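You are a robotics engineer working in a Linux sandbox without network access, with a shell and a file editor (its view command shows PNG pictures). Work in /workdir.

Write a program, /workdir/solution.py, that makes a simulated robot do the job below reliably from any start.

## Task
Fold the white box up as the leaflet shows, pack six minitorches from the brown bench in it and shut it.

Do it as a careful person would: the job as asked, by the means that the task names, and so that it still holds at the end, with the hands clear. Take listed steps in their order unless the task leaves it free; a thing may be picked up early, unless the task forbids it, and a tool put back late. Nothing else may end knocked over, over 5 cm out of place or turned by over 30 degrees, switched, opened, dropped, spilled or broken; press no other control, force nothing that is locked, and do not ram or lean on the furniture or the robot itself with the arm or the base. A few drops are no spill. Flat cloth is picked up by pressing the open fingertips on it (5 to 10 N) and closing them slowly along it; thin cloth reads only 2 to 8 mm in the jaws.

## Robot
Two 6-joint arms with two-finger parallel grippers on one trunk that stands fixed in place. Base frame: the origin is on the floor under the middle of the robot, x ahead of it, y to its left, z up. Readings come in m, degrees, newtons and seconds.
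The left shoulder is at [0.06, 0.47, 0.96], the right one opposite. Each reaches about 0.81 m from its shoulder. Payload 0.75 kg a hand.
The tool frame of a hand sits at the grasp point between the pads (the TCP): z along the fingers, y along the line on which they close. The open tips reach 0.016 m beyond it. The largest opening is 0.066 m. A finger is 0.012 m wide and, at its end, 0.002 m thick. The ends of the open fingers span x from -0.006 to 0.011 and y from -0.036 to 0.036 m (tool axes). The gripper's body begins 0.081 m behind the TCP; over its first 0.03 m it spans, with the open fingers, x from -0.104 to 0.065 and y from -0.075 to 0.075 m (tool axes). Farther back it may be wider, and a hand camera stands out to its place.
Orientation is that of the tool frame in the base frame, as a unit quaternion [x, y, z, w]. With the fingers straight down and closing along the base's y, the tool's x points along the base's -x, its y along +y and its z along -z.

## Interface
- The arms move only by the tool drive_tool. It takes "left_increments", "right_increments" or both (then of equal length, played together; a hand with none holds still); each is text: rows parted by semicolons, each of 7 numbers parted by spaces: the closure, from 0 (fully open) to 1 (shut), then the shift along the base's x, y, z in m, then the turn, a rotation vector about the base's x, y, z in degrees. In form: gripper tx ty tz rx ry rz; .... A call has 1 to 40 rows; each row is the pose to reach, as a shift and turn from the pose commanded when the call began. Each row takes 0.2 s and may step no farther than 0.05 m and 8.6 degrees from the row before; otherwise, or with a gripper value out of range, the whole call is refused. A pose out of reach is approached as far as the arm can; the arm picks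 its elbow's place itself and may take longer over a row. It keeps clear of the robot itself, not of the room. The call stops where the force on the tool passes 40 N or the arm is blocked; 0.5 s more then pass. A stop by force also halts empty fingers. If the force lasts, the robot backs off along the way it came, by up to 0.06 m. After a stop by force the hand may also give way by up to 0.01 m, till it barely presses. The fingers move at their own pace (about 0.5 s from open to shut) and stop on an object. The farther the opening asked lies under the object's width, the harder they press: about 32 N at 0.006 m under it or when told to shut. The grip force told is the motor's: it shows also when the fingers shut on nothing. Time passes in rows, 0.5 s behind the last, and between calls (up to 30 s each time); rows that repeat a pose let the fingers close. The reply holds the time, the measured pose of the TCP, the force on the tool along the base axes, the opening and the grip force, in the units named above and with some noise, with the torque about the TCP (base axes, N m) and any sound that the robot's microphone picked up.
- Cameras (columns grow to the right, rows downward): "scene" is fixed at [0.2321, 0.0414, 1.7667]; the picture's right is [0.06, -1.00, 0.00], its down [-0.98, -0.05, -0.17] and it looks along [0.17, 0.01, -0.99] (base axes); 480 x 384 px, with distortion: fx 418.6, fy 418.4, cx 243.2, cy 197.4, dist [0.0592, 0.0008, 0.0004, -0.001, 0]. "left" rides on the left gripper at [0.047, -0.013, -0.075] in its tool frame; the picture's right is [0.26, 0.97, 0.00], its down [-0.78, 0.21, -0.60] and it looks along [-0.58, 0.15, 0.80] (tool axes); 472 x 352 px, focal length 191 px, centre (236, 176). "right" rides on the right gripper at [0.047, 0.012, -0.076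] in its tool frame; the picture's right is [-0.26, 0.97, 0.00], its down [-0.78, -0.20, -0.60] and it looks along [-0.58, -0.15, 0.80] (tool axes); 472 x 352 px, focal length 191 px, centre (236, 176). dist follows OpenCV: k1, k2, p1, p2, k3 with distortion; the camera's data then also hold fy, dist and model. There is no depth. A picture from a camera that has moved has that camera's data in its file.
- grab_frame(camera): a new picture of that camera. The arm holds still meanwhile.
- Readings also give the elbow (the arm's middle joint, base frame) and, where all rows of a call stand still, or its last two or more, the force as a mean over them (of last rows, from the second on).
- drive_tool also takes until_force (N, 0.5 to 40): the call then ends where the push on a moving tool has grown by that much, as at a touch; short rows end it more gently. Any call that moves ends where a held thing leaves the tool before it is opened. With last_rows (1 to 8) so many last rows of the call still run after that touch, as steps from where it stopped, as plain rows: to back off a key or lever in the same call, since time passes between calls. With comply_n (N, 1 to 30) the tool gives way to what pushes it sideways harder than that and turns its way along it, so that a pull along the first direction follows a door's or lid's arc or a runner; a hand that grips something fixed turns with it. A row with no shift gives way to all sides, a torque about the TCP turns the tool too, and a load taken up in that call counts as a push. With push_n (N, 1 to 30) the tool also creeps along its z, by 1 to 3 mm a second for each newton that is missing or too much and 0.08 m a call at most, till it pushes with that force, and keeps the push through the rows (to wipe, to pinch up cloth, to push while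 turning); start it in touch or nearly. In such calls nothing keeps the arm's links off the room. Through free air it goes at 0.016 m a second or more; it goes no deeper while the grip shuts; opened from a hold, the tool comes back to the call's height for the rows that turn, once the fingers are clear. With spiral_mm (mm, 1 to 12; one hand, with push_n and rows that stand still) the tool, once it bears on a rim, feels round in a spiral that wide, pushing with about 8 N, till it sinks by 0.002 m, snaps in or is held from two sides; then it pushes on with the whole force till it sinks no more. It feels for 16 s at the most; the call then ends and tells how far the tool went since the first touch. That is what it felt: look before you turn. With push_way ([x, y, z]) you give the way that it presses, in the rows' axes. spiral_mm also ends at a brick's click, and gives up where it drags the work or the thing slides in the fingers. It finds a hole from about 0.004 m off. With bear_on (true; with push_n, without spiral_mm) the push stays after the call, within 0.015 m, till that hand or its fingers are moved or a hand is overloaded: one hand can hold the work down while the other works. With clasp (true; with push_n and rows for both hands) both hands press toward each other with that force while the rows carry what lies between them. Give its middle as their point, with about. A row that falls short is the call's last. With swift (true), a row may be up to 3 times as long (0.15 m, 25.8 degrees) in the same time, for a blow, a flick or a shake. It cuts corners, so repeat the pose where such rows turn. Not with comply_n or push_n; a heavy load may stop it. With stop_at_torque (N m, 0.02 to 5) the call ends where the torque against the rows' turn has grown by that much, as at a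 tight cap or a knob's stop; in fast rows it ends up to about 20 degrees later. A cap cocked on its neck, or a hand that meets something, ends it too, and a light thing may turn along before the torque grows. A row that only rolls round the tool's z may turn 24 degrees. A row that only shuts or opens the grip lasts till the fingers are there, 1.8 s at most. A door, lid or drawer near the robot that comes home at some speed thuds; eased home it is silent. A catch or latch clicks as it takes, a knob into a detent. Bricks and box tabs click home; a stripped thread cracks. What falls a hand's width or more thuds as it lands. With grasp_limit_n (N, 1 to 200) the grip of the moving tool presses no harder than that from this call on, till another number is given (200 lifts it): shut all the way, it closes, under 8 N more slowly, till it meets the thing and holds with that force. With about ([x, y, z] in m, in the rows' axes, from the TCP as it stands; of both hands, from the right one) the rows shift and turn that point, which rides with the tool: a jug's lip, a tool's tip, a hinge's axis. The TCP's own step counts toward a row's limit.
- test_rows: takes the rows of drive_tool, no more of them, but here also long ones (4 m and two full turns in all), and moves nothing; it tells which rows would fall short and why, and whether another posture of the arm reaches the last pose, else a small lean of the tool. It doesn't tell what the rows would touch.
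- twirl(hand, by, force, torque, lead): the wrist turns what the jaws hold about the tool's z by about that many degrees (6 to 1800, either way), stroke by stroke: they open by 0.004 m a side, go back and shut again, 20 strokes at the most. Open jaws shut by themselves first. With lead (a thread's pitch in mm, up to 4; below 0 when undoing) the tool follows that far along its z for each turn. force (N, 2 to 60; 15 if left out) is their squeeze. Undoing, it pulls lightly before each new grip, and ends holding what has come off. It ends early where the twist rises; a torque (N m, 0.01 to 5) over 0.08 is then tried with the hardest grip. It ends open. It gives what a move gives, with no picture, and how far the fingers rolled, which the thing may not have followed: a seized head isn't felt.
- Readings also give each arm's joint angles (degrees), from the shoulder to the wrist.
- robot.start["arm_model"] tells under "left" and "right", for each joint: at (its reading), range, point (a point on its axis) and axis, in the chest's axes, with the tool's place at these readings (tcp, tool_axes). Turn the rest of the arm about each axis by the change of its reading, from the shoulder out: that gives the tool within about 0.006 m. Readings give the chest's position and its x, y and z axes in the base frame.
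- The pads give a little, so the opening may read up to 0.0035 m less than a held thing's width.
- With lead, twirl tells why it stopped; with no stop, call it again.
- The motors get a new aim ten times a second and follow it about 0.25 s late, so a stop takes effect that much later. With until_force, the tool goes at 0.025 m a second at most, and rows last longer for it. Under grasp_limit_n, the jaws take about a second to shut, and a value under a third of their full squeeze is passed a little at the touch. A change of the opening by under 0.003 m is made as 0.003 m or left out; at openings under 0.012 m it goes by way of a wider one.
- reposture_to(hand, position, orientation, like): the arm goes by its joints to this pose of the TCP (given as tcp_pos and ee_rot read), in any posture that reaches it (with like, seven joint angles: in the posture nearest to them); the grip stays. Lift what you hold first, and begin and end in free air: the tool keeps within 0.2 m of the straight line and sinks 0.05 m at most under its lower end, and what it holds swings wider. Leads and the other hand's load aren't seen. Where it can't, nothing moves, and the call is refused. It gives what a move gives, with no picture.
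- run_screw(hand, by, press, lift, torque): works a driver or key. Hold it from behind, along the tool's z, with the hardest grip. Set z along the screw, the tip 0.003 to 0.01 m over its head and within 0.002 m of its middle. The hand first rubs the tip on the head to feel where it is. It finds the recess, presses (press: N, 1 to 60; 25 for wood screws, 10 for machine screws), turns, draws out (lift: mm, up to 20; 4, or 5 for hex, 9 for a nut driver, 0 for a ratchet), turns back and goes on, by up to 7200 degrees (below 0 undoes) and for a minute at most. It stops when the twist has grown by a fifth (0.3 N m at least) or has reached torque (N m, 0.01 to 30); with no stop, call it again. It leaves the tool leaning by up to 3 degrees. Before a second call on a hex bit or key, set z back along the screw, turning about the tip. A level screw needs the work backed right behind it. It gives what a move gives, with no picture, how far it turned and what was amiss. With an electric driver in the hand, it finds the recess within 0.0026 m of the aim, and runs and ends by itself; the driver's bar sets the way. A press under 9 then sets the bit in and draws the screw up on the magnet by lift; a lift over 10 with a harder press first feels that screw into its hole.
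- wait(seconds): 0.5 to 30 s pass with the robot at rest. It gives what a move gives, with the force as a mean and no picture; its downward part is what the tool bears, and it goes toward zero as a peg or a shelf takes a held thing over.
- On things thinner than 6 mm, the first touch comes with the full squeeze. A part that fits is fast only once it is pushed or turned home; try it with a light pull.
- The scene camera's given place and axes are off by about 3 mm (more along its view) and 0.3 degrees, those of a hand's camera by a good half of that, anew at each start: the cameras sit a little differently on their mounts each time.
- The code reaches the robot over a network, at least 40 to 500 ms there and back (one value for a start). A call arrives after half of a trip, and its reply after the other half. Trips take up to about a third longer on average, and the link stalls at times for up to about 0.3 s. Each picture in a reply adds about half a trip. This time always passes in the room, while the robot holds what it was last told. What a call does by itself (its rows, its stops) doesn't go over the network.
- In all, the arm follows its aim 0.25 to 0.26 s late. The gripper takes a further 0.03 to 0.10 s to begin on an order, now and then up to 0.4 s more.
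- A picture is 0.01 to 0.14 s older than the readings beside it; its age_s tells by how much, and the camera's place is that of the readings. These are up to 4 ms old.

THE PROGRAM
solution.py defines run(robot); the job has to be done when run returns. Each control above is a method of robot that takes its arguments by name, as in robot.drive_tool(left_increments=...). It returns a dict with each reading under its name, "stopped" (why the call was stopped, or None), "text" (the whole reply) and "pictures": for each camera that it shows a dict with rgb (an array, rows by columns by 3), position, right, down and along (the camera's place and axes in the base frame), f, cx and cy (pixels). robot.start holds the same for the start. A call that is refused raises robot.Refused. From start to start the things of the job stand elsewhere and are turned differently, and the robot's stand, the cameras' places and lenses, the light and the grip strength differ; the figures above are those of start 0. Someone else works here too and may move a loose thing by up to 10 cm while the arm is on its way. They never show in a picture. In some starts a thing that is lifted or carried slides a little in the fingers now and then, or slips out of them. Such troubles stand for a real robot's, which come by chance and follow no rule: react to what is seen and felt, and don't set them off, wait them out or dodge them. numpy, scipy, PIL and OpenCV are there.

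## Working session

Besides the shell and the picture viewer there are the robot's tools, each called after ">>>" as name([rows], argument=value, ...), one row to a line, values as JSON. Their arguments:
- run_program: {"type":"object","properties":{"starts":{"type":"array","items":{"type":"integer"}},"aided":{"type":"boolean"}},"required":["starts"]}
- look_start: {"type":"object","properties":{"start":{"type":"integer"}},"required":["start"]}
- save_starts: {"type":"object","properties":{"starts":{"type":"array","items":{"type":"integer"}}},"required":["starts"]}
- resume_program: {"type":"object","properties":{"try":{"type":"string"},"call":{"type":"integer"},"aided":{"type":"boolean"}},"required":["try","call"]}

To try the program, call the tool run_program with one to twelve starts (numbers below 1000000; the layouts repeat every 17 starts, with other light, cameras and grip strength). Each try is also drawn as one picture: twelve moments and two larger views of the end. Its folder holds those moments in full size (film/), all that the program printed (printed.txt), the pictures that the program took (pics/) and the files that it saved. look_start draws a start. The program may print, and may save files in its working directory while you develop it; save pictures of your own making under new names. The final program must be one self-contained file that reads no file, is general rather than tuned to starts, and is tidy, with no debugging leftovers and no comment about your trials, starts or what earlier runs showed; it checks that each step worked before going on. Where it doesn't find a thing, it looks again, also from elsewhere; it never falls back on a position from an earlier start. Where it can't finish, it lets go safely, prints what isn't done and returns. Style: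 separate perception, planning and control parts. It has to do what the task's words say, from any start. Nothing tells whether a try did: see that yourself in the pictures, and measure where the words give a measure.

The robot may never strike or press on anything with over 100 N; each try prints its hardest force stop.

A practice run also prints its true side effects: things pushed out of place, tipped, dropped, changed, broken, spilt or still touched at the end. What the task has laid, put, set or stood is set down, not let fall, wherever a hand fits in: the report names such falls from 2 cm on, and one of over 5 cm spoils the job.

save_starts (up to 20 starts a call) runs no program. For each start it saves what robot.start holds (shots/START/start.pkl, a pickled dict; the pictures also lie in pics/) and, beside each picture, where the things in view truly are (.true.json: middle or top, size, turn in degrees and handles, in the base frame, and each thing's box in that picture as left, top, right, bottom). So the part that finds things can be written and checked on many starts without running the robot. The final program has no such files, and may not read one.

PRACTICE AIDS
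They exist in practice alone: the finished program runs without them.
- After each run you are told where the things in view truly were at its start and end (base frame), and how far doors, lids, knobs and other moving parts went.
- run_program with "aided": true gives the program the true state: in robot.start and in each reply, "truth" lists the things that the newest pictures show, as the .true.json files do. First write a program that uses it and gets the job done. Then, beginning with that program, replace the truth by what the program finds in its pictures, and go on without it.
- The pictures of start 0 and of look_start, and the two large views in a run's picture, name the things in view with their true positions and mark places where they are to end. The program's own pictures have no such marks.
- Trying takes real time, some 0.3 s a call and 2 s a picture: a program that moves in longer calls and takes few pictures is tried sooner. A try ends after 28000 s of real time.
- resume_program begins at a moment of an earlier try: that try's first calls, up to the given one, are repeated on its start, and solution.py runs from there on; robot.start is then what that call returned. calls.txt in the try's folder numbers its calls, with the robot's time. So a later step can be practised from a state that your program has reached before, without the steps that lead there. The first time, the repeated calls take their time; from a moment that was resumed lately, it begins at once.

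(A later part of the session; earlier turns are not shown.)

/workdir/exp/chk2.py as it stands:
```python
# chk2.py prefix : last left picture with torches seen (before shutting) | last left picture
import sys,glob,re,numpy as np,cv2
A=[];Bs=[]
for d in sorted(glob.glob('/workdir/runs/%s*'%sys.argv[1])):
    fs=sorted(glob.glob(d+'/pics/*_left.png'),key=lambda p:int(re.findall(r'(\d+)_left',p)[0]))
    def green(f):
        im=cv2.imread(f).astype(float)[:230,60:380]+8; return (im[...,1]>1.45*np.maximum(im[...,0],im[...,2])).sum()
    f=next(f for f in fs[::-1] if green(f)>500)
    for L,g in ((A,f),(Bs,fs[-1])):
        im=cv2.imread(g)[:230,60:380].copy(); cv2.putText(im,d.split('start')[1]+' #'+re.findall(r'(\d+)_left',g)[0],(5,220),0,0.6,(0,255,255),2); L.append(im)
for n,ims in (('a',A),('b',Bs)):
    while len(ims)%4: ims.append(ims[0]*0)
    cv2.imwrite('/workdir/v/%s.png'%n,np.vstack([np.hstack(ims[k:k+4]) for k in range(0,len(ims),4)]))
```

>>> run_program(starts=[148,149,150,151,152,153,154,155,156,157,158,159])

```text
start 148: the program ran to its end; ended at 1209 s after 445 calls; force stops 0; side effects: none; picture: runs/087_start148/film.png
truly, at the start (base frame, m): white box middle [0.415, 0.083, 0.741], turned -16.0 degrees; minitorch middle [0.431, -0.276, 0.749], turned -9.0 degrees; white box inside top [0.415, 0.084, 0.743], turned -16.0 degrees; minitorch middle [0.624, -0.267, 0.749], turned -19.0 degrees; minitorch middle [0.582, -0.098, 0.749], turned -10.0 degrees; minitorch middle [0.359, -0.198, 0.749], turned 4.0 degrees; minitorch middle [0.334, -0.263, 0.749], turned -19.0 degrees; minitorch middle [0.461, -0.193, 0.749], turned 4.0 degrees; white box front wall middle [0.384, -0.024, 0.741], turned to -0.0 degrees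 (shut 90.0, open 0.0); white box left side middle [0.294, 0.118, 0.741], turned to 0.0 degrees (shut 90.0, open 0.0); white box left front ear middle [0.263, 0.01, 0.741], turned to -0.0 degrees (shut 90.0, open 0.0); white box wall top middle [0.376, -0.05, 0.741], turned to -0.0 degrees (shut 90.0, open 0.0); white box inner wall middle [0.368, -0.076, 0.741], turned to -0.0 degrees (shut 90.0, open 0.0); white box back wall middle [0.446, 0.189, 0.741], turned to -0.0 degrees (shut 90.0, open 0.0); white box left back ear middle [0.326, 0.224, 0.741], turned to 0.0 degrees (shut 90.0, open 0.0); white box right side middle [0.536, 0.047, 0.741], turned to 0.0 degrees (shut 90.0, open 0.0)
truly, at the end (base frame, m): white box middle [0.338, 0.122, 0.741], turned -1.0 degrees; white box inside top [0.338, 0.124, 0.743], turned -1.0 degrees; white box back wall middle [0.339, 0.21, 0.766], turned to 87.6 degrees (shut 90.0, open 0.0)
truly, parts that move: white box front wall turns from 90 (shut) to 0 (open) degrees: -0 at the start, -1.8 to 91.6 on the way, 89.4 at the end; white box left side turns from 90 (shut) to 0 (open) degrees: 0 at the start, 0 to 116.5 on the way, 89.5 at the end; white box left front ear turns from 90 (shut) to 0 (open) degrees: -0 at the start, -0.5 to 139.4 on the way, 89.6 at the end; white box wall top turns from 90 (shut) to 0 (open) degrees: -0 at the start, -0.2 to 97.5 on the way, 87.1 at the end; white box inner wall turns from 90 (shut) to 0 (open) degrees: -0 at the start, -0 to 108.4 on the way, 92 at the end; white box back wall turns from 90 (shut) to 0 (open) degrees: -0 at the start, -0.4 to 90.6 on the way, 87.6 at the end; white box left back ear turns from 90 (shut) to 0 (open) degrees: 0 at the start, 0 to 160.5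 on the way, 91.1 at the end; white box right side turns from 90 (shut) to 0 (open) degrees: 0 at the start, 0 to 122 on the way, 89.5 at the end
The box is folded, packed and shut.

start 149: the program ran to its end; ended at 1087 s after 420 calls; force stops 0; side effects: none; picture: runs/087_start149/film.png
truly, at the start (base frame, m): white box middle [0.459, 0.209, 0.741], turned -22.0 degrees; minitorch middle [0.317, -0.107, 0.749], turned -26.0 degrees; white box inside top [0.46, 0.21, 0.743], turned -22.0 degrees; minitorch middle [0.354, -0.184, 0.749], turned 15.0 degrees; minitorch middle [0.544, -0.228, 0.749], turned -25.0 degrees; minitorch middle [0.448, -0.166, 0.749], turned 18.0 degrees; minitorch middle [0.49, -0.068, 0.749], turned -1.0 degrees; minitorch middle [0.545, -0.153, 0.749], turned 12.0 degrees; white box left front ear middle [0.301, 0.152, 0.741], turned to -0.0 degrees (shut 90.0, open 0.0); white box front wall middle [0.417, 0.106, 0.741], turned to -0.0 degrees (shut 90.0, open 0.0); white box wall top middle [0.407, 0.081, 0.741], turned to -0.0 degrees (shut 90.0, open 0.0); white box left side middle [0.343, 0.256, 0.741], turned to 0.0 degrees (shut 90.0, open 0.0); white box inner wall middle [0.397, 0.056, 0.741], turned to -0.0 degrees (shut 90.0, open 0.0); white box left back ear middle [0.385, 0.358, 0.741], turned to 0.0 degrees (shut 90.0, open 0.0); white box right front ear middle [0.533, 0.057, 0.741], turned to -0.0 degrees (shut 90.0, open 0.0); white box back wall middle [0.501, 0.311, 0.741], turned to -0.0 degrees (shut 90.0, open 0.0)
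truly, at the end (base frame, m): white box inside top [0.334, 0.129, 0.743], turned 0.0 degrees; black plug middle [0.492, 0.68, 0.746], turned -90.0 degrees; white box back wall middle [0.333, 0.214, 0.766], turned to 90.0 degrees (shut 90.0, open 0.0)
truly, parts that move: white box left front ear turns from 90 (shut) to 0 (open) degrees: -0 at the start, -0 to 140.4 on the way, 89.6 at the end; white box front wall turns from 90 (shut) to 0 (open) degrees: -0 at the start, -0.8 to 91.7 on the way, 89.4 at the end; white box wall top turns from 90 (shut) to 0 (open) degrees: -0 at the start, -0.2 to 96.5 on the way, 85.6 at the end; white box left side turns from 90 (shut) to 0 (open) degrees: 0 at the start, 0 to 116.6 on the way, 89.5 at the end; white box inner wall turns from 90 (shut) to 0 (open) degrees: -0 at the start, -0 to 108.9 on the way, 93.6 at the end; white box left back ear turns from 90 (shut) to 0 (open) degrees: 0 at the start, 0 to 160.8 on the way, 92.4 at the end; white box right front ear turns from 90 (shut) to 0 (open) degrees: -0 at the start, -0.3 to 140.3 on the way, 89.6 at the end; white box back wall turns from 90 (shut) to 0 (open) degrees: -0 at the start, -0.4 to 90.6 on the way, 90 at the end
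The box is folded, packed and shut.

start 150: the program ran to its end; ended at 1070 s after 437 calls; force stops 0; side effects: none; picture: runs/087_start150/film.png
truly, at the start (base frame, m): white box middle [0.419, 0.134, 0.741], turned 13.0 degrees; minitorch middle [0.423, -0.244, 0.749], turned 14.0 degrees; white box inside top [0.418, 0.135, 0.743], turned 13.0 degrees; minitorch middle [0.454, -0.142, 0.749], turned 21.0 degrees; minitorch middle [0.312, -0.119, 0.749], turned -27.0 degrees; minitorch middle [0.597, -0.17, 0.749], turned 1.0 degrees; minitorch middle [0.571, -0.249, 0.749], turned 7.0 degrees; minitorch middle [0.318, -0.213, 0.749], turned -2.0 degrees; white box left side middle [0.297, 0.105, 0.741], turned to 0.0 degrees (shut 90.0, open 0.0); white box left front ear middle [0.323, -0.005, 0.741], turned to -0.0 degrees (shut 90.0, open 0.0); white box left back ear middle [0.271, 0.212, 0.741], turned to 0.0 degrees (shut 90.0, open 0.0); white box front wall middle [0.444, 0.026, 0.741], turned to -0.0 degrees (shut 90.0, open 0.0); white box wall top middle [0.451, -0.001, 0.741], turned to -0.0 degrees (shut 90.0, open 0.0); white box inner wall middle [0.457, -0.027, 0.741], turned to -0.0 degrees (shut 90.0, open 0.0); white box back wall middle [0.393, 0.241, 0.741], turned to -0.0 degrees (shut 90.0, open 0.0); white box left lid wing middle [0.256, 0.32, 0.741], turned to 0.0 degrees (shut 90.0, open 0.0)
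truly, at the end (base frame, m): white box middle [0.333, 0.121, 0.741], turned 1.0 degrees; white box inside top [0.333, 0.123, 0.743], turned 1.0 degrees; black plug middle [0.492, 0.68, 0.746], turned -90.0 degrees; white box back wall middle [0.332, 0.209, 0.766], turned to 87.6 degrees (shut 90.0, open 0.0)
truly, parts that move: white box left side turns from 90 (shut) to 0 (open) degrees: 0 at the start, 0 to 115.8 on the way, 89.5 at the end; white box left front ear turns from 90 (shut) to 0 (open) degrees: -0 at the start, -0.1 to 139.6 on the way, 89.6 at the end; white box left back ear turns from 90 (shut) to 0 (open) degrees: 0 at the start, 0 to 160.1 on the way, 91.2 at the end; white box front wall turns from 90 (shut) to 0 (open) degrees: -0 at the start, -0.8 to 91.6 on the way, 89.4 at the end; white box wall top turns from 90 (shut) to 0 (open) degrees: -0 at the start, -0.2 to 97.3 on the way, 85.8 at the end; white box inner wall turns from 90 (shut) to 0 (open) degrees: -0 at the start, -0 to 108.7 on the way, 93.3 at the end; white box back wall turns from 90 (shut) to 0 (open) degrees: -0 at the start, -0.2 to 90.6 on the way, 87.6 at the end; white box left lid wing turns from 90 (shut) to 0 (open) degrees: 0 at the start, -0.3 to 158.2 on the way, 89.5 at the end
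The box is folded, packed and shut.

start 151: the program ran to its end; ended at 1175 s after 431 calls; force stops 0; side effects: none; picture: runs/087_start151/film.png
truly, at the start (base frame, m): white box middle [0.456, 0.08, 0.741], turned 13.0 degrees; minitorch middle [0.449, -0.163, 0.749], turned 0.0 degrees; white box inside top [0.456, 0.082, 0.743], turned 13.0 degrees; minitorch middle [0.599, -0.152, 0.749], turned 18.0 degrees; minitorch middle [0.454, -0.239, 0.749], turned 19.0 degrees; minitorch middle [0.318, -0.129, 0.749], turned -11.0 degrees; minitorch middle [0.348, -0.237, 0.749], turned 20.0 degrees; minitorch middle [0.593, -0.246, 0.749], turned -14.0 degrees; white box left side middle [0.333, 0.053, 0.741], turned to 0.0 degrees (shut 90.0, open 0.0); white box left back ear middle [0.309, 0.16, 0.741], turned to 0.0 degrees (shut 90.0, open 0.0); white box back wall middle [0.432, 0.188, 0.741], turned to -0.0 degrees (shut 90.0, open 0.0); white box left front ear middle [0.358, -0.057, 0.741], turned to -0.0 degrees (shut 90.0, open 0.0); white box front wall middle [0.48, -0.028, 0.741], turned to -0.0 degrees (shut 90.0, open 0.0); white box left lid wing middle [0.295, 0.269, 0.741], turned to 0.0 degrees (shut 90.0, open 0.0); white box inner wall middle [0.492, -0.081, 0.741], turned to -0.0 degrees (shut 90.0, open 0.0); white box wall top middle [0.486, -0.055, 0.741], turned to -0.0 degrees (shut 90.0, open 0.0)
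truly, at the end (base frame, m): white box middle [0.333, 0.118, 0.741], turned 0.0 degrees; white box inside top [0.333, 0.12, 0.743], turned 0.0 degrees; black plug middle [0.492, 0.68, 0.746], turned -90.0 degrees; white box back wall middle [0.333, 0.206, 0.766], turned to 87.5 degrees (shut 90.0, open 0.0)
truly, parts that move: white box left side turns from 90 (shut) to 0 (open) degrees: 0 at the start, 0 to 116.4 on the way, 89.5 at the end; white box left back ear turns from 90 (shut) to 0 (open) degrees: 0 at the start, 0 to 159.4 on the way, 90.7 at the end; white box back wall turns from 90 (shut) to 0 (open) degrees: -0 at the start, -0.3 to 90.6 on the way, 87.5 at the end; white box left front ear turns from 90 (shut) to 0 (open) degrees: -0 at the start, -0.2 to 139.3 on the way, 89.6 at the end; white box front wall turns from 90 (shut) to 0 (open) degrees: -0 at the start, -0.3 to 91.6 on the way, 89.4 at the end; white box left lid wing turns from 90 (shut) to 0 (open) degrees: 0 at the start, 0 to 156.3 on the way, 89.2 at the end; white box inner wall turns from 90 (shut) to 0 (open) degrees: -0 at the start, -0 to 108.3 on the way, 93.1 at the end; white box wall top turns from 90 (shut) to 0 (open) degrees: -0 at the start, -0.2 to 97.1 on the way, 86 at the end
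A torch is no longer seen under the right hand.
The box is folded, packed and shut.

start 152: the program ran to its end; ended at 1245 s after 447 calls; force stops 1, the hardest at 40 N; side effects: none; picture: runs/087_start152/film.png
truly, at the start (base frame, m): white box middle [0.416, 0.111, 0.741], turned 17.0 degrees; minitorch middle [0.628, -0.206, 0.749], turned 0.0 degrees; white box inside top [0.415, 0.113, 0.743], turned 17.0 degrees; minitorch middle [0.319, -0.118, 0.749], turned 9.0 degrees; minitorch middle [0.555, -0.134, 0.749], turned 0.0 degrees; minitorch middle [0.324, -0.195, 0.749], turned 7.0 degrees; minitorch middle [0.45, -0.134, 0.749], turned -11.0 degrees; minitorch middle [0.469, -0.214, 0.749], turned -2.0 degrees; white box left side middle [0.296, 0.074, 0.741], turned to 0.0 degrees (shut 90.0, open 0.0); white box left front ear middle [0.329, -0.033, 0.741], turned to -0.0 degrees (shut 90.0, open 0.0); white box front wall middle [0.448, 0.005, 0.741], turned to -0.0 degrees (shut 90.0, open 0.0); white box wall top middle [0.456, -0.021, 0.741], turned to -0.0 degrees (shut 90.0, open 0.0); white box left back ear middle [0.263, 0.179, 0.741], turned to 0.0 degrees (shut 90.0, open 0.0); white box inner wall middle [0.464, -0.047, 0.741], turned to -0.0 degrees (shut 90.0, open 0.0); white box back wall middle [0.383, 0.217, 0.741], turned to -0.0 degrees (shut 90.0, open 0.0); white box right side middle [0.536, 0.148, 0.741], turned to 0.0 degrees (shut 90.0, open 0.0)
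truly, at the end (base frame, m): white box middle [0.336, 0.124, 0.741], turned 0.0 degrees; white box inside top [0.336, 0.126, 0.743], turned 0.0 degrees; white box back wall middle [0.336, 0.212, 0.766], turned to 87.5 degrees (shut 90.0, open 0.0)
truly, parts that move: white box left side turns from 90 (shut) to 0 (open) degrees: 0 at the start, 0 to 117.9 on the way, 89.5 at the end; white box left front ear turns from 90 (shut) to 0 (open) degrees: -0 at the start, -0 to 139.5 on the way, 89.6 at the end; white box front wall turns from 90 (shut) to 0 (open) degrees: -0 at the start, -0.6 to 91.6 on the way, 89.4 at the end; white box wall top turns from 90 (shut) to 0 (open) degrees: -0 at the start, -0.2 to 98.1 on the way, 84.6 at the end; white box left back ear turns from 90 (shut) to 0 (open) degrees: 0 at the start, 0 to 159.4 on the way, 90.3 at the end; white box inner wall turns from 90 (shut) to 0 (open) degrees: -0 at the start, -0 to 116.5 on the way, 94.5 at the end; white box back wall turns from 90 (shut) to 0 (open) degrees: -0 at the start, -0.2 to 90.6 on the way, 87.5 at the end; white box right side turns from 90 (shut) to 0 (open) degrees: 0 at the start, 0 to 116.8 on the way, 89.5 at the end
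A mishap (fold up the side walls): a move was cut short (stopped in row 27 (left hand): the force on the tool passed its limit at 40 N (the readings are from after the stop); the commanded pose is now the measured one).
The box is folded, packed and shut.

start 153: the program ran to its end; ended at 1202 s after 439 calls; force stops 0; side effects: none; picture: runs/087_start153/film.png
truly, at the start (base frame, m): white box middle [0.453, 0.084, 0.741], turned 4.0 degrees; minitorch middle [0.413, -0.22, 0.749], turned 10.0 degrees; white box inside top [0.453, 0.086, 0.743], turned 4.0 degrees; minitorch middle [0.619, -0.194, 0.749], turned 16.0 degrees; minitorch middle [0.356, -0.164, 0.749], turned -7.0 degrees; minitorch middle [0.314, -0.24, 0.749], turned 4.0 degrees; minitorch middle [0.605, -0.136, 0.749], turned -3.0 degrees; minitorch middle [0.457, -0.165, 0.749], turned -4.0 degrees; white box left side middle [0.328, 0.075, 0.741], turned to 0.0 degrees (shut 90.0, open 0.0); white box left back ear middle [0.32, 0.184, 0.741], turned to 0.0 degrees (shut 90.0, open 0.0); white box left front ear middle [0.336, -0.038, 0.741], turned to -0.0 degrees (shut 90.0, open 0.0); white box back wall middle [0.445, 0.194, 0.741], turned to -0.0 degrees (shut 90.0, open 0.0); white box front wall middle [0.462, -0.026, 0.741], turned to -0.0 degrees (shut 90.0, open 0.0); white box wall top middle [0.464, -0.054, 0.741], turned to -0.0 degrees (shut 90.0, open 0.0); white box left lid wing middle [0.321, 0.294, 0.741], turned to 0.0 degrees (shut 90.0, open 0.0); white box inner wall middle [0.466, -0.081, 0.741], turned to -0.0 degrees (shut 90.0, open 0.0)
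truly, at the end (base frame, m): white box middle [0.333, 0.121, 0.741], turned 0.0 degrees; white box inside top [0.333, 0.123, 0.743], turned 0.0 degrees; black plug middle [0.492, 0.68, 0.746], turned -90.0 degrees; white box back wall middle [0.332, 0.209, 0.766], turned to 87.5 degrees (shut 90.0, open 0.0)
truly, parts that move: white box left side turns from 90 (shut) to 0 (open) degrees: 0 at the start, 0 to 116.8 on the way, 89.4 at the end; white box left back ear turns from 90 (shut) to 0 (open) degrees: 0 at the start, 0 to 160.4 on the way, 90.4 at the end; white box left front ear turns from 90 (shut) to 0 (open) degrees: -0 at the start, -0.4 to 139.7 on the way, 89.6 at the end; white box back wall turns from 90 (shut) to 0 (open) degrees: -0 at the start, -0.3 to 90.6 on the way, 87.5 at the end; white box front wall turns from 90 (shut) to 0 (open) degrees: -0 at the start, -1.1 to 91.6 on the way, 89.4 at the end; white box wall top turns from 90 (shut) to 0 (open) degrees: -0 at the start, -0.2 to 97.5 on the way, 86.8 at the end; white box left lid wing turns from 90 (shut) to 0 (open) degrees: 0 at the start, 0 to 158 on the way, 89.4 at the end; white box inner wall turns from 90 (shut) to 0 (open) degrees: -0 at the start, -0 to 108.6 on the way, 92.3 at the end
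The box is folded, packed and shut.

start 154: the program ran to its end; ended at 1130 s after 452 calls; force stops 0; side effects: none; picture: runs/087_start154/film.png
truly, at the start (base frame, m): white box middle [0.425, 0.078, 0.741], turned -12.0 degrees; minitorch middle [0.328, -0.228, 0.749], turned 5.0 degrees; white box inside top [0.426, 0.08, 0.743], turned -12.0 degrees; minitorch middle [0.326, -0.166, 0.749], turned 0.0 degrees; minitorch middle [0.461, -0.165, 0.749], turned -4.0 degrees; minitorch middle [0.57, -0.226, 0.749], turned 2.0 degrees; minitorch middle [0.555, -0.138, 0.749], turned 1.0 degrees; minitorch middle [0.464, -0.224, 0.749], turned 1.0 degrees; white box left front ear middle [0.279, -0.005, 0.741], turned to -0.0 degrees (shut 90.0, open 0.0); white box left side middle [0.303, 0.105, 0.741], turned to 0.0 degrees (shut 90.0, open 0.0); white box inner wall middle [0.39, -0.083, 0.741], turned to -0.0 degrees (shut 90.0, open 0.0); white box front wall middle [0.402, -0.03, 0.741], turned to -0.0 degrees (shut 90.0, open 0.0); white box wall top middle [0.396, -0.057, 0.741], turned to -0.0 degrees (shut 90.0, open 0.0); white box left back ear middle [0.326, 0.213, 0.741], turned to 0.0 degrees (shut 90.0, open 0.0); white box right front ear middle [0.524, -0.059, 0.741], turned to -0.0 degrees (shut 90.0, open 0.0); white box back wall middle [0.449, 0.186, 0.741], turned to -0.0 degrees (shut 90.0, open 0.0)
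truly, at the end (base frame, m): white box middle [0.341, 0.122, 0.741], turned 0.0 degrees; white box inside top [0.341, 0.124, 0.743], turned 0.0 degrees; white box back wall middle [0.341, 0.21, 0.766], turned to 87.4 degrees (shut 90.0, open 0.0)
truly, parts that move: white box left front ear turns from 90 (shut) to 0 (open) degrees: -0 at the start, -0.1 to 139.8 on the way, 89.6 at the end; white box left side turns from 90 (shut) to 0 (open) degrees: 0 at the start, 0 to 115.7 on the way, 89.4 at the end; white box inner wall turns from 90 (shut) to 0 (open) degrees: -0 at the start, -0 to 108.5 on the way, 93 at the end; white box front wall turns from 90 (shut) to 0 (open) degrees: -0 at the start, -1.4 to 91.7 on the way, 89.4 at the end; white box wall top turns from 90 (shut) to 0 (open) degrees: -0 at the start, -0.2 to 97.6 on the way, 86.2 at the end; white box left back ear turns from 90 (shut) to 0 (open) degrees: 0 at the start, 0 to 159.7 on the way, 89.9 at the end; white box right front ear turns from 90 (shut) to 0 (open) degrees: -0 at the start, -0 to 140.4 on the way, 89.6 at the end; white box back wall turns from 90 (shut) to 0 (open) degrees: -0 at the start, -0.3 to 90.5 on the way, 87.4 at the end
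The box is folded, packed and shut.

start 155: the program ran to its end; ended at 1039 s after 402 calls; force stops 0; side effects: none; picture: runs/087_start155/film.png
truly, at the start (base frame, m): white box middle [0.447, 0.198, 0.741], turned -2.0 degrees; minitorch middle [0.416, -0.129, 0.749], turned -12.0 degrees; white box inside top [0.447, 0.2, 0.743], turned -2.0 degrees; minitorch middle [0.45, -0.045, 0.749], turned -4.0 degrees; minitorch middle [0.311, -0.116, 0.749], turned -16.0 degrees; minitorch middle [0.36, -0.059, 0.749], turned -1.0 degrees; minitorch middle [0.548, -0.069, 0.749], turned 5.0 degrees; minitorch middle [0.606, -0.141, 0.749], turned -22.0 degrees; white box left side middle [0.322, 0.203, 0.741], turned to 0.0 degrees (shut 90.0, open 0.0); white box front wall middle [0.443, 0.087, 0.741], turned to -0.0 degrees (shut 90.0, open 0.0); white box left front ear middle [0.317, 0.091, 0.741], turned to -0.0 degrees (shut 90.0, open 0.0); white box wall top middle [0.442, 0.06, 0.741], turned to -0.0 degrees (shut 90.0, open 0.0); white box inner wall middle [0.441, 0.033, 0.741], turned to -0.0 degrees (shut 90.0, open 0.0); white box back wall middle [0.452, 0.309, 0.741], turned to -0.0 degrees (shut 90.0, open 0.0); white box left back ear middle [0.326, 0.313, 0.741], turned to 0.0 degrees (shut 90.0, open 0.0); white box right side middle [0.573, 0.193, 0.741], turned to 0.0 degrees (shut 90.0, open 0.0)
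truly, at the end (base frame, m): white box middle [0.344, 0.123, 0.741], turned 0.0 degrees; white box inside top [0.344, 0.125, 0.743], turned 0.0 degrees; white box back wall middle [0.344, 0.211, 0.766], turned to 87.5 degrees (shut 90.0, open 0.0)
truly, parts that move: white box left side turns from 90 (shut) to 0 (open) degrees: 0 at the start, 0 to 116.1 on the way, 89.5 at the end; white box front wall turns from 90 (shut) to 0 (open) degrees: -0 at the start, -0.7 to 91.6 on the way, 89.4 at the end; white box left front ear turns from 90 (shut) to 0 (open) degrees: -0 at the start, -0.3 to 139.7 on the way, 89.6 at the end; white box wall top turns from 90 (shut) to 0 (open) degrees: -0 at the start, -0.2 to 96.8 on the way, 86.2 at the end; white box inner wall turns from 90 (shut) to 0 (open) degrees: -0 at the start, -0 to 109.3 on the way, 92.9 at the end; white box back wall turns from 90 (shut) to 0 (open) degrees: -0 at the start, -0.2 to 90.6 on the way, 87.5 at the end; white box left back ear turns from 90 (shut) to 0 (open) degrees: 0 at the start, 0 to 160.9 on the way, 90.5 at the end; white box right side turns from 90 (shut) to 0 (open) degrees: 0 at the start, 0 to 117 on the way, 89.5 at the end
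The box is folded, packed and shut.

start 156: the program ran to its end; ended at 1085 s after 426 calls; force stops 0; side effects: none; picture: runs/087_start156/film.png
truly, at the start (base frame, m): white box middle [0.459, 0.229, 0.741], turned 20.0 degrees; minitorch middle [0.586, 0.016, 0.749], turned 21.0 degrees; white box inside top [0.458, 0.231, 0.743], turned 20.0 degrees; minitorch middle [0.451, -0.039, 0.749], turned -2.0 degrees; minitorch middle [0.349, -0.066, 0.749], turned -33.0 degrees; minitorch middle [0.308, 0.018, 0.749], turned 11.0 degrees; minitorch middle [0.435, -0.143, 0.749], turned 19.0 degrees; minitorch middle [0.593, -0.092, 0.749], turned 11.0 degrees; white box left side middle [0.341, 0.186, 0.741], turned to 0.0 degrees (shut 90.0, open 0.0); white box left front ear middle [0.38, 0.08, 0.741], turned to -0.0 degrees (shut 90.0, open 0.0); white box left back ear middle [0.303, 0.289, 0.741], turned to 0.0 degrees (shut 90.0, open 0.0); white box front wall middle [0.498, 0.126, 0.741], turned to -0.0 degrees (shut 90.0, open 0.0); white box back wall middle [0.421, 0.333, 0.741], turned to -0.0 degrees (shut 90.0, open 0.0); white box wall top middle [0.507, 0.1, 0.741], turned to -0.0 degrees (shut 90.0, open 0.0); white box inner wall middle [0.516, 0.075, 0.741], turned to -0.0 degrees (shut 90.0, open 0.0); white box right side middle [0.577, 0.273, 0.741], turned to 0.0 degrees (shut 90.0, open 0.0)
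truly, at the end (base frame, m): white box inside top [0.333, 0.119, 0.743], turned 0.0 degrees; white box back wall middle [0.333, 0.205, 0.766], turned to 87.5 degrees (shut 90.0, open 0.0)
truly, parts that move: white box left side turns from 90 (shut) to 0 (open) degrees: 0 at the start, 0 to 116.4 on the way, 89.5 at the end; white box left front ear turns from 90 (shut) to 0 (open) degrees: -0 at the start, -0 to 139.6 on the way, 89.6 at the end; white box left back ear turns from 90 (shut) to 0 (open) degrees: 0 at the start, 0 to 160.3 on the way, 90.1 at the end; white box front wall turns from 90 (shut) to 0 (open) degrees: -0 at the start, -0.6 to 91.6 on the way, 89.4 at the end; white box back wall turns from 90 (shut) to 0 (open) degrees: -0 at the start, -0.3 to 90.5 on the way, 87.5 at the end; white box wall top turns from 90 (shut) to 0 (open) degrees: -0 at the start, -0.2 to 97.6 on the way, 86.2 at the end; white box inner wall turns from 90 (shut) to 0 (open) degrees: -0 at the start, -0 to 108.3 on the way, 92.9 at the end; white box right side turns from 90 (shut) to 0 (open) degrees: 0 at the start, 0 to 115 on the way, 89.5 at the end
The box is folded, packed and shut.

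start 157: the program ran to its end; ended at 1099 s after 434 calls; force stops 0; side effects: none; picture: runs/087_start157/film.png
truly, at the start (base frame, m): white box middle [0.458, 0.152, 0.741], turned 6.0 degrees; minitorch middle [0.648, -0.13, 0.749], turned 22.0 degrees; white box inside top [0.458, 0.154, 0.743], turned 6.0 degrees; minitorch middle [0.314, -0.108, 0.749], turned 1.0 degrees; minitorch middle [0.398, -0.164, 0.749], turned -12.0 degrees; minitorch middle [0.405, -0.231, 0.749], turned -4.0 degrees; minitorch middle [0.409, -0.098, 0.749], turned -7.0 degrees; minitorch middle [0.497, -0.166, 0.749], turned -7.0 degrees; white box left side middle [0.333, 0.139, 0.741], turned to 0.0 degrees (shut 90.0, open 0.0); white box left front ear middle [0.344, 0.028, 0.741], turned to -0.0 degrees (shut 90.0, open 0.0); white box front wall middle [0.469, 0.042, 0.741], turned to -0.0 degrees (shut 90.0, open 0.0); white box wall top middle [0.472, 0.015, 0.741], turned to -0.0 degrees (shut 90.0, open 0.0); white box left back ear middle [0.322, 0.249, 0.741], turned to 0.0 degrees (shut 90.0, open 0.0); white box inner wall middle [0.475, -0.012, 0.741], turned to -0.0 degrees (shut 90.0, open 0.0); white box back wall middle [0.447, 0.262, 0.741], turned to -0.0 degrees (shut 90.0, open 0.0); white box right side middle [0.583, 0.165, 0.741], turned to 0.0 degrees (shut 90.0, open 0.0)
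truly, at the end (base frame, m): white box middle [0.334, 0.121, 0.741], turned 1.0 degrees; white box inside top [0.334, 0.123, 0.743], turned 1.0 degrees; black plug middle [0.492, 0.68, 0.746], turned -90.0 degrees; white box back wall middle [0.333, 0.209, 0.766], turned to 87.5 degrees (shut 90.0, open 0.0)
truly, parts that move: white box left side turns from 90 (shut) to 0 (open) degrees: 0 at the start, 0 to 122.3 on the way, 89.5 at the end; white box left front ear turns from 90 (shut) to 0 (open) degrees: -0 at the start, -0.4 to 140.1 on the way, 89.6 at the end; white box front wall turns from 90 (shut) to 0 (open) degrees: -0 at the start, -0.8 to 91.5 on the way, 89.4 at the end; white box wall top turns from 90 (shut) to 0 (open) degrees: -0 at the start, -0.2 to 96 on the way, 86.5 at the end; white box left back ear turns from 90 (shut) to 0 (open) degrees: 0 at the start, 0 to 159.6 on the way, 90.2 at the end; white box inner wall turns from 90 (shut) to 0 (open) degrees: -0 at the start, -0 to 109.2 on the way, 92.7 at the end; white box back wall turns from 90 (shut) to 0 (open) degrees: -0 at the start, -0.3 to 90.6 on the way, 87.5 at the end; white box right side turns from 90 (shut) to 0 (open) degrees: 0 at the start, 0 to 123.5 on the way, 89.5 at the end
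The box is folded, packed and shut.

start 158: the program ran to its end; ended at 1077 s after 426 calls; force stops 0; side effects: none; picture: runs/087_start158/film.png
truly, at the start (base frame, m): white box middle [0.492, 0.245, 0.741], turned -20.0 degrees; minitorch middle [0.541, 0.003, 0.749], turned 2.0 degrees; white box inside top [0.493, 0.246, 0.743], turned -20.0 degrees; minitorch middle [0.641, -0.084, 0.749], turned 27.0 degrees; minitorch middle [0.382, -0.16, 0.749], turned 14.0 degrees; minitorch middle [0.535, -0.083, 0.749], turned 31.0 degrees; minitorch middle [0.493, -0.17, 0.749], turned -2.0 degrees; minitorch middle [0.373, -0.078, 0.749], turned -11.0 degrees; white box left front ear middle [0.336, 0.182, 0.741], turned to -0.0 degrees (shut 90.0, open 0.0); white box wall top middle [0.445, 0.115, 0.741], turned to -0.0 degrees (shut 90.0, open 0.0); white box inner wall middle [0.436, 0.09, 0.741], turned to -0.0 degrees (shut 90.0, open 0.0); white box front wall middle [0.454, 0.141, 0.741], turned to -0.0 degrees (shut 90.0, open 0.0); white box left side middle [0.374, 0.288, 0.741], turned to 0.0 degrees (shut 90.0, open 0.0); white box left back ear middle [0.412, 0.391, 0.741], turned to 0.0 degrees (shut 90.0, open 0.0); white box right front ear middle [0.572, 0.096, 0.741], turned to -0.0 degrees (shut 90.0, open 0.0); white box back wall middle [0.53, 0.349, 0.741], turned to -0.0 degrees (shut 90.0, open 0.0)
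truly, at the end (base frame, m): white box inside top [0.336, 0.123, 0.743], turned 1.0 degrees; white box back wall middle [0.335, 0.208, 0.766], turned to 90.1 degrees (shut 90.0, open 0.0)
truly, parts that move: white box left front ear turns from 90 (shut) to 0 (open) degrees: -0 at the start, -0.2 to 139.7 on the way, 89.6 at the end; white box wall top turns from 90 (shut) to 0 (open) degrees: -0 at the start, -0.2 to 96.8 on the way, 85.8 at the end; white box inner wall turns from 90 (shut) to 0 (open) degrees: -0 at the start, -0 to 109.6 on the way, 93.3 at the end; white box front wall turns from 90 (shut) to 0 (open) degrees: -0 at the start, -1.5 to 91.6 on the way, 89.4 at the end; white box left side turns from 90 (shut) to 0 (open) degrees: 0 at the start, 0 to 115.8 on the way, 89.5 at the end; white box left back ear turns from 90 (shut) to 0 (open) degrees: 0 at the start, 0 to 160.9 on the way, 92.5 at the end; white box right front ear turns from 90 (shut) to 0 (open) degrees: -0 at the start, -0.2 to 140.3 on the way, 89.6 at the end; white box back wall turns from 90 (shut) to 0 (open) degrees: -0 at the start, -0.6 to 90.6 on the way, 90.1 at the end
A torch is no longer seen under the left hand.
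The box is folded, packed and shut.

start 159: the program ran to its end; ended at 1185 s after 428 calls; force stops 0; side effects: none; picture: runs/087_start159/film.png
truly, at the start (base frame, m): white box middle [0.413, 0.16, 0.741], turned 14.0 degrees; minitorch middle [0.306, -0.113, 0.749], turned 7.0 degrees; white box inside top [0.413, 0.162, 0.743], turned 14.0 degrees; minitorch middle [0.457, -0.189, 0.749], turned -4.0 degrees; minitorch middle [0.467, -0.099, 0.749], turned -6.0 degrees; minitorch middle [0.568, -0.158, 0.749], turned 15.0 degrees; minitorch middle [0.607, -0.085, 0.749], turned 6.0 degrees; minitorch middle [0.346, -0.174, 0.749], turned 18.0 degrees; white box left front ear middle [0.318, 0.021, 0.741], turned to -0.0 degrees (shut 90.0, open 0.0); white box left side middle [0.291, 0.13, 0.741], turned to 0.0 degrees (shut 90.0, open 0.0); white box front wall middle [0.44, 0.053, 0.741], turned to -0.0 degrees (shut 90.0, open 0.0); white box wall top middle [0.446, 0.026, 0.741], turned to -0.0 degrees (shut 90.0, open 0.0); white box inner wall middle [0.453, 0.0, 0.741], turned to -0.0 degrees (shut 90.0, open 0.0); white box left back ear middle [0.265, 0.237, 0.741], turned to 0.0 degrees (shut 90.0, open 0.0); white box back wall middle [0.386, 0.268, 0.741], turned to -0.0 degrees (shut 90.0, open 0.0); white box right front ear middle [0.562, 0.081, 0.741], turned to -0.0 degrees (shut 90.0, open 0.0)
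truly, at the end (base frame, m): white box middle [0.336, 0.124, 0.741], turned 0.0 degrees; white box inside top [0.336, 0.126, 0.743], turned 0.0 degrees; white box back wall middle [0.335, 0.212, 0.766], turned to 87.5 degrees (shut 90.0, open 0.0); black plug middle [0.491, 0.73, 0.746], turned -90.0 degrees
truly, parts that move: white box left front ear turns from 90 (shut) to 0 (open) degrees: -0 at the start, -0.1 to 139.9 on the way, 89.6 at the end; white box left side turns from 90 (shut) to 0 (open) degrees: 0 at the start, 0 to 117.1 on the way, 89.4 at the end; white box front wall turns from 90 (shut) to 0 (open) degrees: -0 at the start, -0.7 to 91.5 on the way, 89.4 at the end; white box wall top turns from 90 (shut) to 0 (open) degrees: -0 at the start, -0.2 to 97.6 on the way, 86.7 at the end; white box inner wall turns from 90 (shut) to 0 (open) degrees: -0 at the start, -0 to 109.6 on the way, 92.4 at the end; white box left back ear turns from 90 (shut) to 0 (open) degrees: 0 at the start, 0 to 160.1 on the way, 90.7 at the end; white box back wall turns from 90 (shut) to 0 (open) degrees: -0 at the start, -0.3 to 90.6 on the way, 87.5 at the end; white box right front ear turns from 90 (shut) to 0 (open) degrees: -0 at the start, -0.4 to 140.6 on the way, 89.6 at the end
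The box is folded, packed and shut.
```

```bash
cd /workdir && python3 exp/chk2.py 087_ && head -60 runs/087_start152/calls.txt | tr '\n' ';'; ls runs/087_start152/pics | grep png | head -30 | tr '\n' ' '
```

```text
1 2.2 s reposture_to;2 4.3 s reposture_to;3 4.6 s grab_frame;4 10.0 s drive_tool;5 10.3 s grab_frame;6 15.2 s drive_tool;7 18.6 s drive_tool;8 18.9 s grab_frame;9 22.9 s drive_tool;10 23.2 s grab_frame;11 26.8 s drive_tool;12 27.0 s grab_frame;13 31.0 s drive_tool;14 31.3 s grab_frame;15 36.9 s drive_tool;16 37.1 s grab_frame;17 39.5 s drive_tool;18 41.3 s drive_tool;19 43.5 s drive_tool;20 50.5 s drive_tool;21 53.8 s drive_tool;22 55.4 s drive_tool;23 55.7 s grab_frame;24 59.2 s drive_tool;25 60.2 s drive_tool;26 62.6 s drive_tool;27 69.7 s drive_tool;28 72.9 s drive_tool;29 74.4 s drive_tool;30 74.7 s grab_frame;31 78.4 s drive_tool;32 79.4 s drive_tool;33 80.4 s drive_tool;34 82.8 s drive_tool;35 85.2 s drive_tool;36 91.2 s drive_tool;37 96.0 s drive_tool;38 98.2 s drive_tool;39 102.0 s drive_tool;40 102.3 s grab_frame;41 107.0 s drive_tool;42 107.2 s grab_frame;43 109.6 s drive_tool;44 110.6 s drive_tool;45 111.6 s drive_tool;46 113.4 s drive_tool;47 115.6 s drive_tool;48 121.7 s drive_tool;49 123.7 s drive_tool;50 124.7 s reposture_to;51 129.3 s drive_tool;52 129.6 s grab_frame;53 134.5 s drive_tool;54 134.8 s grab_frame;55 136.0 s reposture_to;56 140.6 s drive_tool;57 140.9 s grab_frame;58 145.6 s drive_tool;59 149.0 s drive_tool;60 149.3 s grab_frame;000_left.png 000_right.png 000_scene.png 003_scene.png 006_right.png 010_left.png 013_scene.png 015_left.png 018_scene.png 021_left.png 030_left.png 040_left.png 054_left.png 057_left.png 070_left.png 072_scene.png 075_right.png 079_left.png 082_left.png 090_left.png 100_left.png 112_left.png 113_left.png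 115_right.png 118_left.png 129_left.png 131_right.png 133_left.png 143_left.png 146_right.png 
```

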